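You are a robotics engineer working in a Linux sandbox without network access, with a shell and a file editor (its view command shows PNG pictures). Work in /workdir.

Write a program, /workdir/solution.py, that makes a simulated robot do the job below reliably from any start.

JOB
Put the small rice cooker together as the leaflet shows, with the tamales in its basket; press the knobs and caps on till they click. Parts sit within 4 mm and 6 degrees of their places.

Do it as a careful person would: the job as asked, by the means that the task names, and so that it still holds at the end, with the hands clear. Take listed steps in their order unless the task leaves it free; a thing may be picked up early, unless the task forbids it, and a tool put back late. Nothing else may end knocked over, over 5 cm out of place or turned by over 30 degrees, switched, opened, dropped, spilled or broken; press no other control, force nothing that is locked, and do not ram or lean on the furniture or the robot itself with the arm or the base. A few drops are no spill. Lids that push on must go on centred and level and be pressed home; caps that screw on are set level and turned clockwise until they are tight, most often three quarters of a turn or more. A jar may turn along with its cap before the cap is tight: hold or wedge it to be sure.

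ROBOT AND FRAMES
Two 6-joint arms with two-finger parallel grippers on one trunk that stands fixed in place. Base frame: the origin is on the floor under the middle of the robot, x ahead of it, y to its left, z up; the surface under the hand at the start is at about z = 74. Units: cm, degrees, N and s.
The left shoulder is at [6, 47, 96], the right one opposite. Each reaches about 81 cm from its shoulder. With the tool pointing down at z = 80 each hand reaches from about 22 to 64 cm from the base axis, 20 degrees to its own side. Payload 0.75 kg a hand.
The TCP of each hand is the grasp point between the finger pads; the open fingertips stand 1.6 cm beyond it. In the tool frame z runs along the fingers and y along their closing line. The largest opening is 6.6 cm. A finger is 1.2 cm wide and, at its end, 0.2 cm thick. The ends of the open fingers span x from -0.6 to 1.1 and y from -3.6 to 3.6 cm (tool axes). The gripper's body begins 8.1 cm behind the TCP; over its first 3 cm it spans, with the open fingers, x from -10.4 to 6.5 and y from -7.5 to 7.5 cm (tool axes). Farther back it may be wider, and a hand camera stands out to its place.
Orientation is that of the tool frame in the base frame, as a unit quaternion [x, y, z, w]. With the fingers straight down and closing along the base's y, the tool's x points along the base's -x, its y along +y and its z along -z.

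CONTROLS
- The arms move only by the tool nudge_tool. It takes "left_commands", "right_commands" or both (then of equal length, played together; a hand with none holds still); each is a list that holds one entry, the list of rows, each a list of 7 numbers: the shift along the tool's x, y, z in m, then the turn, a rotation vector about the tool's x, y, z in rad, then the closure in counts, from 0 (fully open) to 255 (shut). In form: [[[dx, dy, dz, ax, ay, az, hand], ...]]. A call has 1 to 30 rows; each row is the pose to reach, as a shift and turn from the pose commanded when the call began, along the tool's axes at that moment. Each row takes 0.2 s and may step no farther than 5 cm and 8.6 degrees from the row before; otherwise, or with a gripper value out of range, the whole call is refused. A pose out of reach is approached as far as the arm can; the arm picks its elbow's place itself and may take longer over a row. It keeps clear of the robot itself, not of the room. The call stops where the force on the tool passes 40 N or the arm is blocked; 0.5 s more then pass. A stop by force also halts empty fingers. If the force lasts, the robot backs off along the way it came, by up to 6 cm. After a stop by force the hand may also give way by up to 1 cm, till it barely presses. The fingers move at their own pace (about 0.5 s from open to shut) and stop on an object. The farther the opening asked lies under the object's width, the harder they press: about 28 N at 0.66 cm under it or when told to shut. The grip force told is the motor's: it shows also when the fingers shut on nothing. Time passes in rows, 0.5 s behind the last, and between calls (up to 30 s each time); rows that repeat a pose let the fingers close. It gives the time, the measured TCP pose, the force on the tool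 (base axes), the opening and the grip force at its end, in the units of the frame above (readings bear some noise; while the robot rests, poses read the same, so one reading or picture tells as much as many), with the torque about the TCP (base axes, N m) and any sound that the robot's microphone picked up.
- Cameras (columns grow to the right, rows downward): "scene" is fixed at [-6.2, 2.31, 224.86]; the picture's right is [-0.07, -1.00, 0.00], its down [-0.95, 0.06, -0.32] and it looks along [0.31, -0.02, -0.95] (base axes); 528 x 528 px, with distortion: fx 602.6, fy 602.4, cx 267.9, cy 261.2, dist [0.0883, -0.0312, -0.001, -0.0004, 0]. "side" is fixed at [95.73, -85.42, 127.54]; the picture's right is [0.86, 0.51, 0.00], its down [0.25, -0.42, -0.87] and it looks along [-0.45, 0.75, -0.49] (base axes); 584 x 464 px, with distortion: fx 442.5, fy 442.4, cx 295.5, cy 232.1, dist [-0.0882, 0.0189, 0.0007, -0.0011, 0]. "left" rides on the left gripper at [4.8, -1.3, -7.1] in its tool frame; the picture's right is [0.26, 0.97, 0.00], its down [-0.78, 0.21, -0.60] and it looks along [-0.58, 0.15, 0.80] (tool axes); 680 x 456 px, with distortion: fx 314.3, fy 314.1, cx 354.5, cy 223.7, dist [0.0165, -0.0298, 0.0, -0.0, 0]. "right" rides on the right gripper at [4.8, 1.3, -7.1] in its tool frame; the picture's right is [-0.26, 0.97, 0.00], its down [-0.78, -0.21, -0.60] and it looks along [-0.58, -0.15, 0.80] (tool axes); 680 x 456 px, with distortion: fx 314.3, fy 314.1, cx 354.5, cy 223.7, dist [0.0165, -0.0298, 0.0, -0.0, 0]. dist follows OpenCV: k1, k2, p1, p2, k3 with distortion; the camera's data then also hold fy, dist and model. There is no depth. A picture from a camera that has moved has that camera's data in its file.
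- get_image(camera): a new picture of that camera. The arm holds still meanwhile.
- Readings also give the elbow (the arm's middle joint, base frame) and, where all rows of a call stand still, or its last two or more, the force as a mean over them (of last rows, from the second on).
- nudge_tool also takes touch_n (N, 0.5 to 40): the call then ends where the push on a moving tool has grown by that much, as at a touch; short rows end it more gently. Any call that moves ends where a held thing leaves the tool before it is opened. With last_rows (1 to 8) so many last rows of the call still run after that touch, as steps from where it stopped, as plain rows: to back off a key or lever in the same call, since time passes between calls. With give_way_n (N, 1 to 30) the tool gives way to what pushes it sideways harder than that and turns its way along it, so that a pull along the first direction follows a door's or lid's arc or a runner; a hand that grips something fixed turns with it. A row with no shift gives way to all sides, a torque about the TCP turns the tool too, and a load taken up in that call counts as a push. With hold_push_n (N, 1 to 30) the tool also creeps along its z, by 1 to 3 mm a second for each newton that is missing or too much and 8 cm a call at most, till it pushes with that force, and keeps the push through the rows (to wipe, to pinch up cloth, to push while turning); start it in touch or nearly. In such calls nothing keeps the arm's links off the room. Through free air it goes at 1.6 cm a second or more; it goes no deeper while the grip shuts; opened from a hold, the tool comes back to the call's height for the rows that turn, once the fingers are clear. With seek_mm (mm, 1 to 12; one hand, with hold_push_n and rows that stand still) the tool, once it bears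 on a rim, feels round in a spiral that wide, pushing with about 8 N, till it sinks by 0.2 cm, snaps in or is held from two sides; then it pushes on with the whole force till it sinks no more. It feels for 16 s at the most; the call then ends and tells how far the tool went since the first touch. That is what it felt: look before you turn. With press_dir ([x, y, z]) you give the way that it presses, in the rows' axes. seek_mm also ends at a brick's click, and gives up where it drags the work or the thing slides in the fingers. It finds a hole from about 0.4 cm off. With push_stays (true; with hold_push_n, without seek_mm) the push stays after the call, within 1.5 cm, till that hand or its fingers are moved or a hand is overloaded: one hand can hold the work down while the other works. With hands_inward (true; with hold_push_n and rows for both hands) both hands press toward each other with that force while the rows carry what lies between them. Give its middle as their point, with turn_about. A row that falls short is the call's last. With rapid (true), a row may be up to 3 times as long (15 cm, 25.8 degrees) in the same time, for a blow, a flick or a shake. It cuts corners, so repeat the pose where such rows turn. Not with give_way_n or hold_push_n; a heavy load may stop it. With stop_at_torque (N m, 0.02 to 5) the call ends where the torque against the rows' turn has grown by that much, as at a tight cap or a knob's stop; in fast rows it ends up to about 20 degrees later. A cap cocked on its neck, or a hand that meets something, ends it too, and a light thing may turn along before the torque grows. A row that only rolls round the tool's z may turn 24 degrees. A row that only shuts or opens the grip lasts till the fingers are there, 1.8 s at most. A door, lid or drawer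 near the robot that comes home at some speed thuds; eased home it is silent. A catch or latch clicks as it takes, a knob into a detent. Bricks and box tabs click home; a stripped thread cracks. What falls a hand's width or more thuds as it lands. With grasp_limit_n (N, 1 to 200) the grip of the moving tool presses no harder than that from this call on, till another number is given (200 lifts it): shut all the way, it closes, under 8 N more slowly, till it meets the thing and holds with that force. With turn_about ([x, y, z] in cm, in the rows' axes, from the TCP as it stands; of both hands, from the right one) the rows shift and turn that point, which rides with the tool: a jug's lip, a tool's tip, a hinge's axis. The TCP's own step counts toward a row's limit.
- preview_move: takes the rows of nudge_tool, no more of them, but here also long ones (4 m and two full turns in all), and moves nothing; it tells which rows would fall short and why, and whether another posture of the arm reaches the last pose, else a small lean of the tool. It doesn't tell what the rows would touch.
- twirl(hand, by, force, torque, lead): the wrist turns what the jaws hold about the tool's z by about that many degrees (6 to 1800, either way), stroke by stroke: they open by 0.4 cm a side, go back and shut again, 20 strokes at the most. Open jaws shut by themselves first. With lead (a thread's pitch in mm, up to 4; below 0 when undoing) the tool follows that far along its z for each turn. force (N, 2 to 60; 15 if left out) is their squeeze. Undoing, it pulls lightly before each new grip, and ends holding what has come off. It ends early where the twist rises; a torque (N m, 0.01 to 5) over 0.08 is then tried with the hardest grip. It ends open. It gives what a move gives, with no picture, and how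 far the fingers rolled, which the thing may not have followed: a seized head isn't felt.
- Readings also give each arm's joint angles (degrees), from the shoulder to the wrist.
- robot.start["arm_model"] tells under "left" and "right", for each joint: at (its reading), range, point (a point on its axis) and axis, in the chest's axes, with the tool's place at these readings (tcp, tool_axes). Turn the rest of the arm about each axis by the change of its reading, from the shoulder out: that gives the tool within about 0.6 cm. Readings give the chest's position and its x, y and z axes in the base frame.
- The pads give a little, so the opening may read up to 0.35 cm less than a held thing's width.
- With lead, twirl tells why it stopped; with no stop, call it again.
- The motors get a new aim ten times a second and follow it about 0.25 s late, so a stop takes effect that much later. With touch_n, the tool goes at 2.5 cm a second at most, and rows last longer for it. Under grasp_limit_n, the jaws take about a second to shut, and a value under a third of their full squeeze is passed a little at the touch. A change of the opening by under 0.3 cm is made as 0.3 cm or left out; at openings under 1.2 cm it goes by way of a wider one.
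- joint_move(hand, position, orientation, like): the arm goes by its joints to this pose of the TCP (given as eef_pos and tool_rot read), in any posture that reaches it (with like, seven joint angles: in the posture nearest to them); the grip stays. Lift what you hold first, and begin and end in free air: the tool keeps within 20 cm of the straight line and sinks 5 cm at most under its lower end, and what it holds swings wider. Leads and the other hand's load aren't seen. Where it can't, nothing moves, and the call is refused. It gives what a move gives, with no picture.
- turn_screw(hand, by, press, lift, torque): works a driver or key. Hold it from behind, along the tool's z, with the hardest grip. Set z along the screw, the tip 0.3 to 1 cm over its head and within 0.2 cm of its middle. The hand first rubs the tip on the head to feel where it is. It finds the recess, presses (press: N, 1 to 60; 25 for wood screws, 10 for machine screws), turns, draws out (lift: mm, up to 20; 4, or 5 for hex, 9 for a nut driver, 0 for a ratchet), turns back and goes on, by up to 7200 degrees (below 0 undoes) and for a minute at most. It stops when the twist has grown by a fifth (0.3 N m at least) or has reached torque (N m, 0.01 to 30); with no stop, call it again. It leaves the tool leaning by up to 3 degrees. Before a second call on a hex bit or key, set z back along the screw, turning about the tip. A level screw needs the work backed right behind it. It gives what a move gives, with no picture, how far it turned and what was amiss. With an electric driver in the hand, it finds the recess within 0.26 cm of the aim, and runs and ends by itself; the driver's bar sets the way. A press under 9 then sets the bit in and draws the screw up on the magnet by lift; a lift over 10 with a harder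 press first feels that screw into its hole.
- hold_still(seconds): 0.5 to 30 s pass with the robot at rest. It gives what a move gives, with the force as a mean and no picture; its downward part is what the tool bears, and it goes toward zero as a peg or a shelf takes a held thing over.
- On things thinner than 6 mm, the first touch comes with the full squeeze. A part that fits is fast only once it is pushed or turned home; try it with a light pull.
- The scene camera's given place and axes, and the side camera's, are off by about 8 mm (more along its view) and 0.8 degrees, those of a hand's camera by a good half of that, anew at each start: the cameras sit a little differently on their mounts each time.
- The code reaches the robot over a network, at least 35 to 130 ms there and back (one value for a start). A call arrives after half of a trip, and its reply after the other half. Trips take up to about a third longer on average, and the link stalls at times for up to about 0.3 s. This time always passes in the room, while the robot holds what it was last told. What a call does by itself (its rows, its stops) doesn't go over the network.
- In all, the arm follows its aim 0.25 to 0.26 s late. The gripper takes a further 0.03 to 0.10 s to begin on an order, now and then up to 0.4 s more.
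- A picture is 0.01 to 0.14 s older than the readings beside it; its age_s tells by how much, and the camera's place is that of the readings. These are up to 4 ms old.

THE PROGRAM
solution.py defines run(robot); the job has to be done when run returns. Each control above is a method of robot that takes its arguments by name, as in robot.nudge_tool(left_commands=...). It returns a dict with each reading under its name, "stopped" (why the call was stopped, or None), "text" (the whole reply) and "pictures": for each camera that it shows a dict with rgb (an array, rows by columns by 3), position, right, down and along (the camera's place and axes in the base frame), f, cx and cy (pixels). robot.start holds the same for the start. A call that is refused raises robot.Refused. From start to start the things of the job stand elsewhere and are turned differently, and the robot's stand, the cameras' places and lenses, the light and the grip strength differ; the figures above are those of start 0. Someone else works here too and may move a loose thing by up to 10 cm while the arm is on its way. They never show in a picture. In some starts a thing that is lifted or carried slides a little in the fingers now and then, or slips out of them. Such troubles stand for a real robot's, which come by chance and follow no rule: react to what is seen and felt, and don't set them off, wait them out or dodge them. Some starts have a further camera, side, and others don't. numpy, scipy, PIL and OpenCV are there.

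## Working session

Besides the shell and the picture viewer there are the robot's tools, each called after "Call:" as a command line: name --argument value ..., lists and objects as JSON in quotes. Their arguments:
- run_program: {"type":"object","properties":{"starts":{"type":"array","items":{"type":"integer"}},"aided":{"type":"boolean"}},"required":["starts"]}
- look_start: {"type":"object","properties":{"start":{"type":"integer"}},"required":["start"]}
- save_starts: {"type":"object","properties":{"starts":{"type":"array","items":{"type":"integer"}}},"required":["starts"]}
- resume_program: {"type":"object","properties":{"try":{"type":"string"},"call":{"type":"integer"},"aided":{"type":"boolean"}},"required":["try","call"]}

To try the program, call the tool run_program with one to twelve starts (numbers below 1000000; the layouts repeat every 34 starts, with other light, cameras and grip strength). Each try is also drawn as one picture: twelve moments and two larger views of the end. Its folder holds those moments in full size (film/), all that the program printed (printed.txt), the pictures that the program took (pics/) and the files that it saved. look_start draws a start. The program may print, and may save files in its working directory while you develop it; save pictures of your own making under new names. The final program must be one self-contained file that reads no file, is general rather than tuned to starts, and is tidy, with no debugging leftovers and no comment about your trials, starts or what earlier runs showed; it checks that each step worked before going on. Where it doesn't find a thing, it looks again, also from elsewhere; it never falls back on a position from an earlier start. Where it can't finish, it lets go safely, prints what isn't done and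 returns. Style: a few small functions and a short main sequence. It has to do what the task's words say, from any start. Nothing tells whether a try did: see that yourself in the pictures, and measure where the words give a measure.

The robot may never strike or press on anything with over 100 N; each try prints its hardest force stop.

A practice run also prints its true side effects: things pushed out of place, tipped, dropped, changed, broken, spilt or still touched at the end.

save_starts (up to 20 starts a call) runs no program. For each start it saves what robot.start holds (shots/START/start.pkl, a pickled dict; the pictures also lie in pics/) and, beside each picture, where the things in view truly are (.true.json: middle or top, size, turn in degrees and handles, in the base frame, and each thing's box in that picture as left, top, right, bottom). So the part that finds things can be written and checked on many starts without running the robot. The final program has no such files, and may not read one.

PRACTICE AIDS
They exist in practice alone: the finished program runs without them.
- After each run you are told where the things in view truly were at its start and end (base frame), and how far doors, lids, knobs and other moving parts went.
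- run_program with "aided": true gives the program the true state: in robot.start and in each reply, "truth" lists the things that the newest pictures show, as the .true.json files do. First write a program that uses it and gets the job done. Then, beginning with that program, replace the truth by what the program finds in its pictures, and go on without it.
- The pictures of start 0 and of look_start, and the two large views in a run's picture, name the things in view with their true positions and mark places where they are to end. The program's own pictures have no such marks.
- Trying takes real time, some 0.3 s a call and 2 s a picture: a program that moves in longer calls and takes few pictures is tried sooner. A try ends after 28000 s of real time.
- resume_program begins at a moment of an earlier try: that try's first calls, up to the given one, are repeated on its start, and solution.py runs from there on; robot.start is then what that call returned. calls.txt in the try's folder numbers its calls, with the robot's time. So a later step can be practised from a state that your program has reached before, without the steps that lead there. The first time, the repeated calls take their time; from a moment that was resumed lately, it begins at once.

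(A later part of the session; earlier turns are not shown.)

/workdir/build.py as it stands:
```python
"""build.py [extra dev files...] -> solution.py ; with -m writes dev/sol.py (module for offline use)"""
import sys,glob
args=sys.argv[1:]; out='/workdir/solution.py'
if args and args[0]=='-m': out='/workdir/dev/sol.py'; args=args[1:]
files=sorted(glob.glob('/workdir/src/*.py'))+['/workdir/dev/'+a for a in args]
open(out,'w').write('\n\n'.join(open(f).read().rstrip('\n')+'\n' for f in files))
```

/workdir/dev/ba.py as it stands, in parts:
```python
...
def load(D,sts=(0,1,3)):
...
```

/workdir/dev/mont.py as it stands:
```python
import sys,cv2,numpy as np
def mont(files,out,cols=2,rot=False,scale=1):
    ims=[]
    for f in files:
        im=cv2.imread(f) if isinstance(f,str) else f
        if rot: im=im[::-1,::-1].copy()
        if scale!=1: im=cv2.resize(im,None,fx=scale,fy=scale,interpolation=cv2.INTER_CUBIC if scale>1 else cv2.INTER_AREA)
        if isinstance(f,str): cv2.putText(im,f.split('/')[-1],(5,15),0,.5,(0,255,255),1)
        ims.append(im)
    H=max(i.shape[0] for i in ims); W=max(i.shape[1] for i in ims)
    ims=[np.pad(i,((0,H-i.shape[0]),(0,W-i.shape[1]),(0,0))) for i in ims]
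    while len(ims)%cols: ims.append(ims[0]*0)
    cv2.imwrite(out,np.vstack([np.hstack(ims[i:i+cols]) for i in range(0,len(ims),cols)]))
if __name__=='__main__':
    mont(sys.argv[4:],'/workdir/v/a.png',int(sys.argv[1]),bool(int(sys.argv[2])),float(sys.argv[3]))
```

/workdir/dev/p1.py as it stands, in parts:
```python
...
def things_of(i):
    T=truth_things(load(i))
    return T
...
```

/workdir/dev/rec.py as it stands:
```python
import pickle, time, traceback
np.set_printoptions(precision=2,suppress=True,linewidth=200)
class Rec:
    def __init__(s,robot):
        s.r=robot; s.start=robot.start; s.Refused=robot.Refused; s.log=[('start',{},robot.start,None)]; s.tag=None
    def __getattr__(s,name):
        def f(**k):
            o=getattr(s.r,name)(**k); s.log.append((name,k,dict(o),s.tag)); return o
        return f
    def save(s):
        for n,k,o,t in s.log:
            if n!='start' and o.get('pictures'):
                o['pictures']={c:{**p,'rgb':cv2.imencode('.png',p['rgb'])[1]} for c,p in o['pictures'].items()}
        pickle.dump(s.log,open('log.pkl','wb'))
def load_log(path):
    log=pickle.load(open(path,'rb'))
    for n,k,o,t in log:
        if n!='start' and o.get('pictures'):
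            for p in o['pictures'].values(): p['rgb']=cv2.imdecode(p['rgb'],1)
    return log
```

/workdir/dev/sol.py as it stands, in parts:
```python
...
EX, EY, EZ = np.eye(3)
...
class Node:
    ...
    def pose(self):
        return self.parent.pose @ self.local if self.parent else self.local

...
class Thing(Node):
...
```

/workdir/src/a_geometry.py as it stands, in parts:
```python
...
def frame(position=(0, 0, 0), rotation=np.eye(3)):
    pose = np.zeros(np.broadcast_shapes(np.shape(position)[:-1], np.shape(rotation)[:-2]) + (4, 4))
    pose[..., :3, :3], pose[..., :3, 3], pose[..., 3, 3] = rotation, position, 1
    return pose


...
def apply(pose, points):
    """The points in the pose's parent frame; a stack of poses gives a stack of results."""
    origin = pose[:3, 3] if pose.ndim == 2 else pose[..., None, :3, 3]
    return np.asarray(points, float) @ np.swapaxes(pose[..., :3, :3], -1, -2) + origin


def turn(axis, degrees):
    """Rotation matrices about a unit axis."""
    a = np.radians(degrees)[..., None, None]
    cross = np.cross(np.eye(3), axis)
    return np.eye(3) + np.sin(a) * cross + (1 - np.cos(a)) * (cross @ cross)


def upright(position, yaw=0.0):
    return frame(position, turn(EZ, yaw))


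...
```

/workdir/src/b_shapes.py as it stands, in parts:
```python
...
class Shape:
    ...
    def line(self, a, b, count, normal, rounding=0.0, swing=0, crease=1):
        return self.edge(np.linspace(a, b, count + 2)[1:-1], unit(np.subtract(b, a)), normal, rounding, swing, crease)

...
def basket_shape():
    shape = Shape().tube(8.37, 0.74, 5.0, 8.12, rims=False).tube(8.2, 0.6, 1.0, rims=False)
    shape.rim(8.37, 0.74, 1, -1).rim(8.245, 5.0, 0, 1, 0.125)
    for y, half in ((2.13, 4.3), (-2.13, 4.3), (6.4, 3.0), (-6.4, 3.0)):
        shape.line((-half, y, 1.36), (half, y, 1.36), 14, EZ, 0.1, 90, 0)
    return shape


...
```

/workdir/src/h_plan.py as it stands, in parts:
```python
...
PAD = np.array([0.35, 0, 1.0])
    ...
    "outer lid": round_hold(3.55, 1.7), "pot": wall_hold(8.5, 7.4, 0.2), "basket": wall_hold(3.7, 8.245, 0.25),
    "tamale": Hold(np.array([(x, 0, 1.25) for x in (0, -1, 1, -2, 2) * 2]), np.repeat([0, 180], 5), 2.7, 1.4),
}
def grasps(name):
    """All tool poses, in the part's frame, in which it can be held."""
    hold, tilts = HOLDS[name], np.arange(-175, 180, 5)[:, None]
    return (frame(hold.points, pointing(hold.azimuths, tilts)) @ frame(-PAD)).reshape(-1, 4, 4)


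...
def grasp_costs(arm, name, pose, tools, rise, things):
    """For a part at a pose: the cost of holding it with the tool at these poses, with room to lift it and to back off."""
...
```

```bash
cd /workdir; for d in runs/*; do echo $d $(ls $d/pics | wc -l); done; python - <<'E'
import json,glob,numpy as np
best=[]
for f in glob.glob('runs/00[3-6]*/pics/*.json'):
    if 'true' in f: continue
    d=json.load(open(f))
    if 'position' not in d: continue
    p=np.array(d['position']); a=np.array(d['along']); v=np.array([76,22,87])-p
    best.append((np.linalg.norm(v),f,round(float(np.degrees(np.arccos(v@a/np.linalg.norm(v)))))))
for b in sorted(best)[:25]: print(b)
E
```

```text
runs/003_start14 8
runs/004_start0 26
runs/005_start0 44
runs/006_start0 102
runs/006_start1 102
runs/006_start3 102
runs/007_start34 22
runs/008_start36 34
runs/008_start40 34
runs/008_start44 34
runs/008_start48 34
runs/008_start59 34
runs/008_start61 34
runs/008_start66 34
runs/008_start68 34
(np.float64(14.203932554049954), 'runs/005_start0/pics/023_left.json', 22)
(np.float64(18.769102269421413), 'runs/004_start0/pics/016_left.json', 12)
(np.float64(18.79617514283159), 'runs/004_start0/pics/014_left.json', 34)
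(np.float64(22.07192787229969), 'runs/004_start0/pics/006_left.json', 51)
(np.float64(22.424696207529767), 'runs/004_start0/pics/008_left.json', 42)
(np.float64(22.448387469927543), 'runs/005_start0/pics/013_left.json', 29)
(np.float64(23.288583039764358), 'runs/004_start0/pics/024_left.json', 26)
(np.float64(23.62322162618808), 'runs/005_start0/pics/018_left.json', 39)
(np.float64(24.074590339193726), 'runs/005_start0/pics/009_left.json', 32)
(np.float64(24.18790193464493), 'runs/005_start0/pics/028_left.json', 48)
(np.float64(24.587397178229338), 'runs/004_start0/pics/022_left.json', 40)
(np.float64(27.867389544053097), 'runs/004_start0/pics/011_left.json', 54)
(np.float64(29.659839851219694), 'runs/004_start0/pics/019_left.json', 48)
(np.float64(29.780679978805058), 'runs/006_start3/pics/036_left.json', 16)
(np.float64(30.192108240399513), 'runs/004_start0/pics/003_left.json', 52)
(np.float64(30.37992922967399), 'runs/005_start0/pics/004_left.json', 12)
(np.float64(30.960014534880308), 'runs/006_start0/pics/012_left.json', 27)
(np.float64(33.144667746109626), 'runs/006_start1/pics/032_left.json', 28)
(np.float64(33.26176483591934), 'runs/005_start0/pics/047_left.json', 26)
(np.float64(33.53246188397148), 'runs/006_start3/pics/022_left.json', 11)
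(np.float64(34.68531389507669), 'runs/005_start0/pics/032_left.json', 45)
(np.float64(34.746914970972604), 'runs/006_start0/pics/014_left.json', 72)
(np.float64(35.12627648926086), 'runs/006_start0/pics/024_left.json', 21)
(np.float64(35.22897103237618), 'runs/006_start3/pics/019_left.json', 20)
(np.float64(35.45509977422148), 'runs/006_start0/pics/022_left.json', 19)
```

```bash
cd /workdir; python dev/mont.py 1 0 1.6 runs/005_start0/pics/023_left.png runs/004_start0/pics/016_left.png
```

```text
(no output)
```

View /workdir/v/a.png

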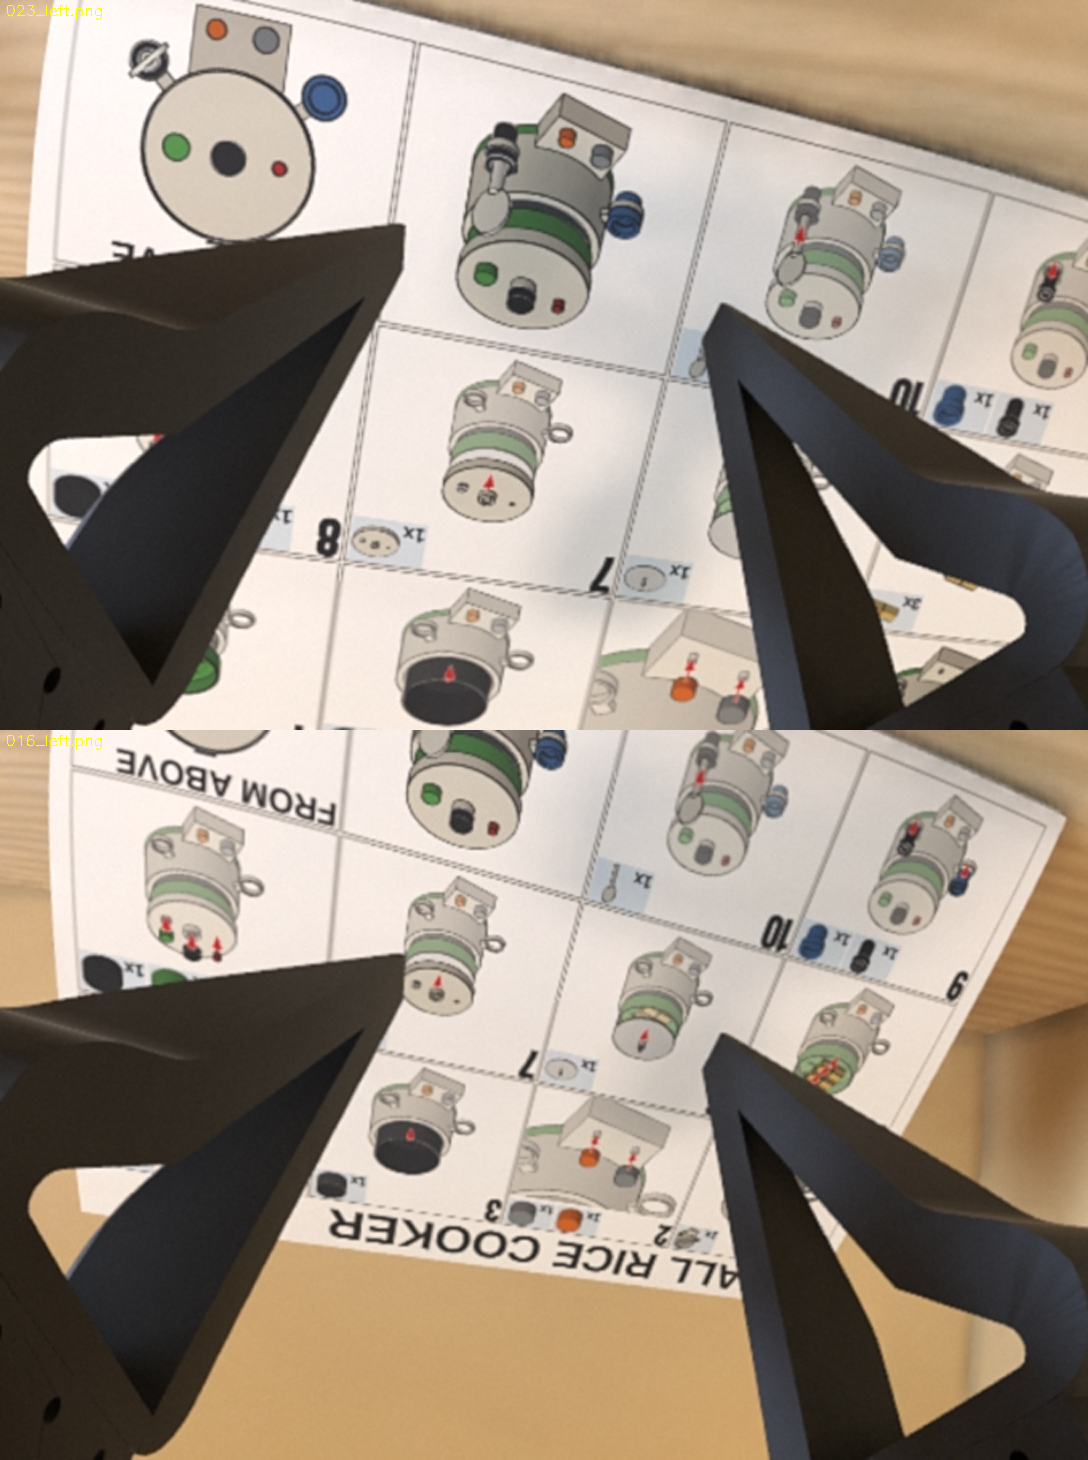

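```bash
cd /workdir; python dev/mont.py 2 1 1 runs/004_start0/pics/014_left.png runs/004_start0/pics/006_left.png runs/004_start0/pics/008_left.png runs/005_start0/pics/013_left.png runs/004_start0/pics/024_left.png runs/005_start0/pics/018_left.png
```

```text
(no output)
```

View /workdir/v/a.png

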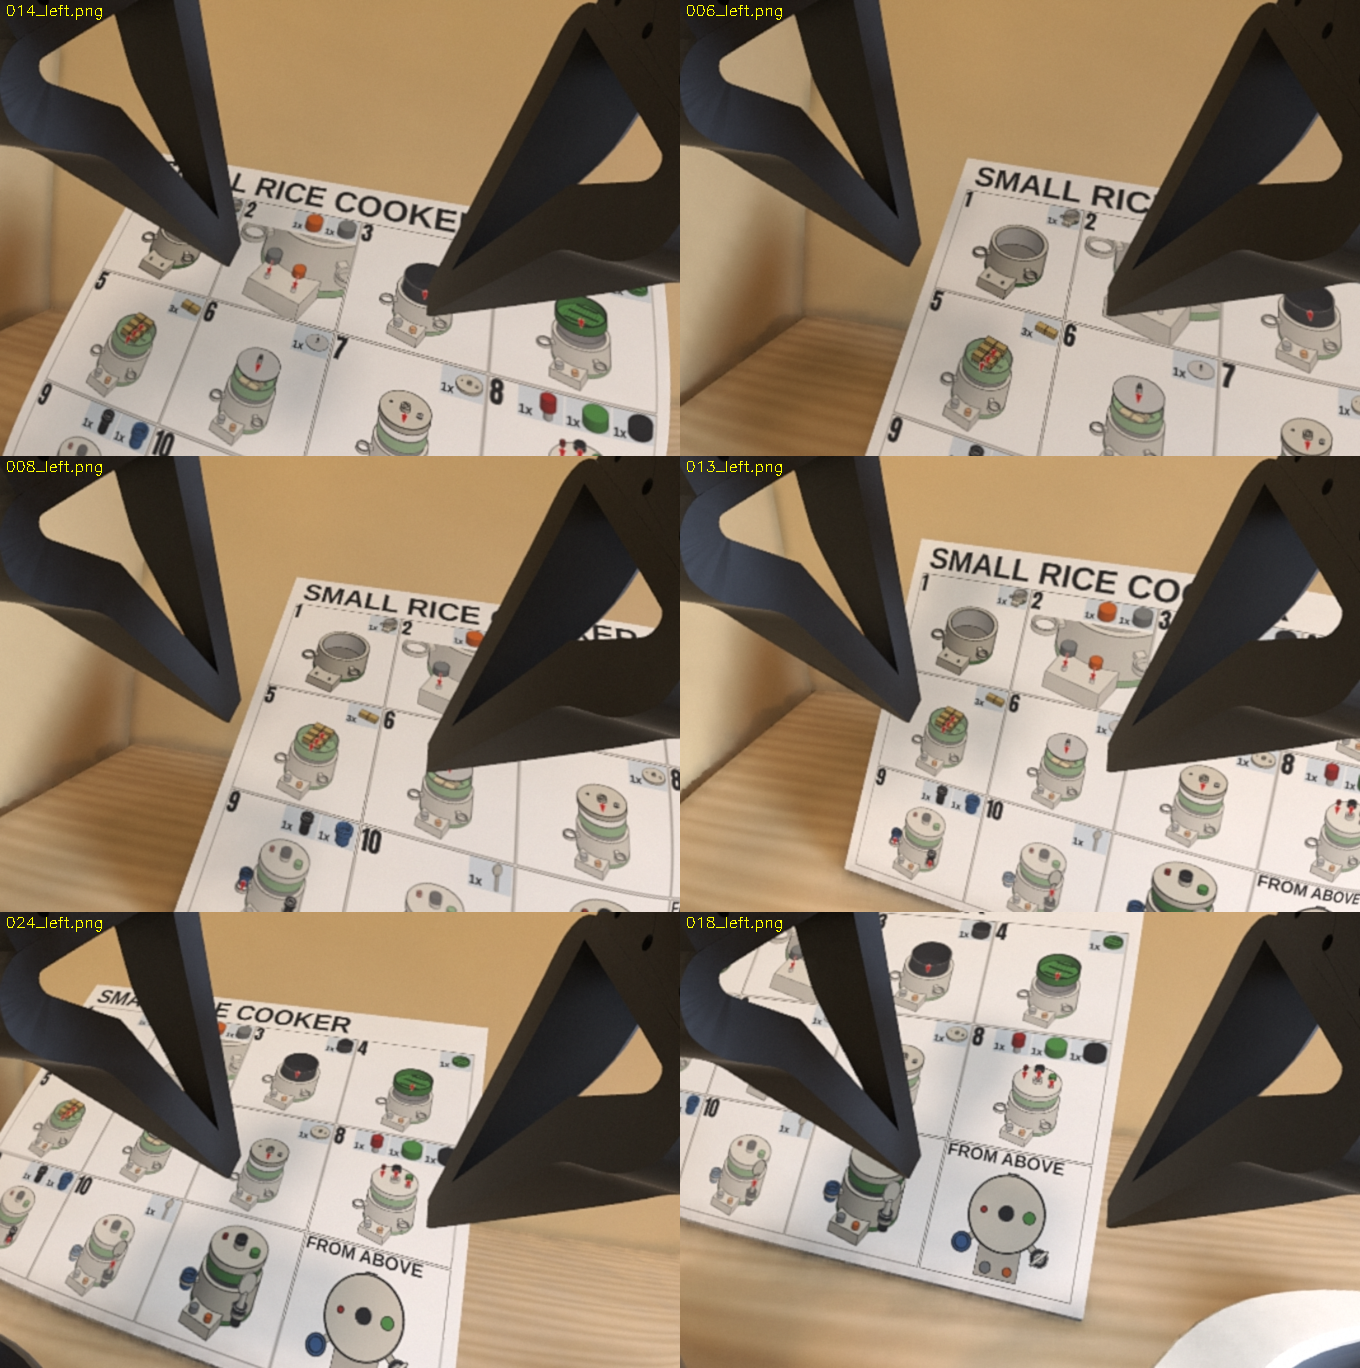

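```bash
cd /workdir; python - <<'E'
p='/workdir/src/b_shapes.py'; s=open(p).read()
s=s.replace('''        shape.line((-half, y, 1.36), (half, y, 1.36), 14, EZ, 0.1, 90, 0)
''','''        shape.line((-half, y, 1.36), (half, y, 1.36), 14, EZ, 0.1, 90, 0).boxes.append((0, y, 1.2, half, 0.1, 0.26, 0.09))
''')
open(p,'w').write(s)
p='/workdir/src/h_plan.py'; s=open(p).read()
s=s.replace("(x, 0, 1.25) for x in (0, -1, 1, -2, 2) * 2]), np.repeat([0, 180], 5), 2.7, 1.4)","(x, 0, 1.4) for x in (0, -1, 1, -2, 2) * 2]), np.repeat([0, 180], 5), 2.7, 0.8)")
open(p,'w').write(s)
E
cat > dev/p2.py <<'E'
from p1 import *
G=grasps('tamale'); G=G[G[:,2,2]<-.5]
def lanes(pose):
    world=[Thing('body',pose),Thing('basket',pose@upright((0,0,zb)))]; out=[]
    for y in (4.26,0,-4.26):
        best=(np.inf,'--')
        for lean in (0,7,-7,14,-14,21,-21,28,-28):
          for drop in (.1,.6):
            goal=pose@frame((0,y,zb+1+drop+.61*abs(np.sin(np.radians(lean)))),turn(EX,lean))
            for a in arms:
                c=grasp_costs(a,'tamale',goal,goal@G,1.5,world)+abs(lean)/10+drop; k=c.argmin()
                if c[k]<best[0]: best=(c[k],'%s l%d d%.1f t%d x%.0f c%.1f'%(a.name[0],lean,drop,np.degrees(np.arccos(-G[k,2,2])).round(),apply(G[k],PAD)[0]*np.sign(G[k,0,2]),c[k]))
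        out.append(best[1])
    return out
for i in (0,1,2,3,4,6,7,10,12,13,16,17,22,24,27,29,31):
    body=[t for t in things_of(i) if t.name=='body'][0]
    print(i,body.pose[:2,3].round(),lanes(body.pose),flush=True)
E
python build.py -m rec.py; cd dev; time OMP_NUM_THREADS=1 python p2.py
```

```text
0 [52. -0.] ['r l14 d0.6 t40 x-1 c2.1', 'r l0 d0.1 t45 x-0 c0.1', 'r l0 d0.6 t30 x2 c1.0']
1 [50. -2.] ['r l7 d0.1 t30 x-0 c1.4', 'r l0 d0.1 t45 x1 c0.1', 'r l0 d0.1 t20 x1 c0.5']
2 [38.  5.] ['l l0 d0.1 t15 x1 c0.4', 'l l0 d0.1 t0 x1 c0.1', 'l l0 d0.1 t15 x1 c0.4']
3 [56.  3.] ['l l14 d0.6 t40 x-1 c2.3', 'l l0 d0.1 t50 x1 c0.2', 'l l0 d0.6 t30 x1 c1.2']
4 [60.  4.] ['l l21 d0.6 t40 x-2 c3.8', 'l l14 d0.1 t50 x2 c2.3', '--']
6 [48.  4.] ['l l0 d0.1 t15 x1 c0.4', 'l l0 d0.1 t35 x1 c0.1', 'l l-7 d0.1 t30 x2 c1.0']
7 [45. -1.] ['l l0 d0.1 t20 x1 c0.5', 'r l0 d0.1 t35 x-1 c0.1', 'r l0 d0.1 t15 x1 c0.4']
10 [50.  1.] ['r l0 d0.1 t25 x2 c0.8', 'r l0 d0.1 t50 x2 c0.1', 'l l0 d0.1 t20 x1 c0.7']
12 [56.  2.] ['l l14 d0.6 t45 x-1 c2.6', 'l l0 d0.1 t55 x2 c0.4', 'l l0 d0.6 t35 x2 c1.5']
13 [56.  1.] ['l l21 d0.6 t40 x-2 c2.9', 'l l0 d0.1 t45 x-1 c0.6', 'l l0 d0.6 t35 x2 c1.7']
16 [57.  3.] ['l l14 d0.6 t40 x-1 c2.3', 'l l0 d0.1 t50 x1 c0.2', 'l l0 d0.6 t35 x2 c1.3']
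17 [48.  9.] ['l l0 d0.1 t15 x1 c0.4', 'l l0 d0.1 t10 x-1 c0.1', 'l l0 d0.1 t20 x1 c0.5']
22 [56. -1.] ['l l21 d0.6 t40 x-2 c2.9', 'l l0 d0.1 t45 x-1 c0.7', 'l l-7 d0.6 t45 x1 c2.2']
24 [56.  5.] ['l l14 d0.6 t40 x-1 c2.2', 'l l0 d0.1 t45 x0 c0.2', 'l l0 d0.6 t30 x2 c1.0']
27 [55.  3.] ['l l14 d0.6 t40 x-1 c2.3', 'l l0 d0.1 t50 x1 c0.2', 'l l0 d0.6 t30 x1 c1.2']
29 [51. -4.] ['r l7 d0.1 t30 x-0 c1.2', 'r l0 d0.1 t45 x-0 c0.1', 'r l0 d0.1 t20 x1 c0.5']
31 [51. -3.] ['r l7 d0.1 t30 x-0 c1.2', 'r l0 d0.1 t35 x-0 c0.1', 'r l0 d0.1 t20 x1 c0.5']
real	0m11.974s
user	0m11.644s
sys	0m0.324s
```

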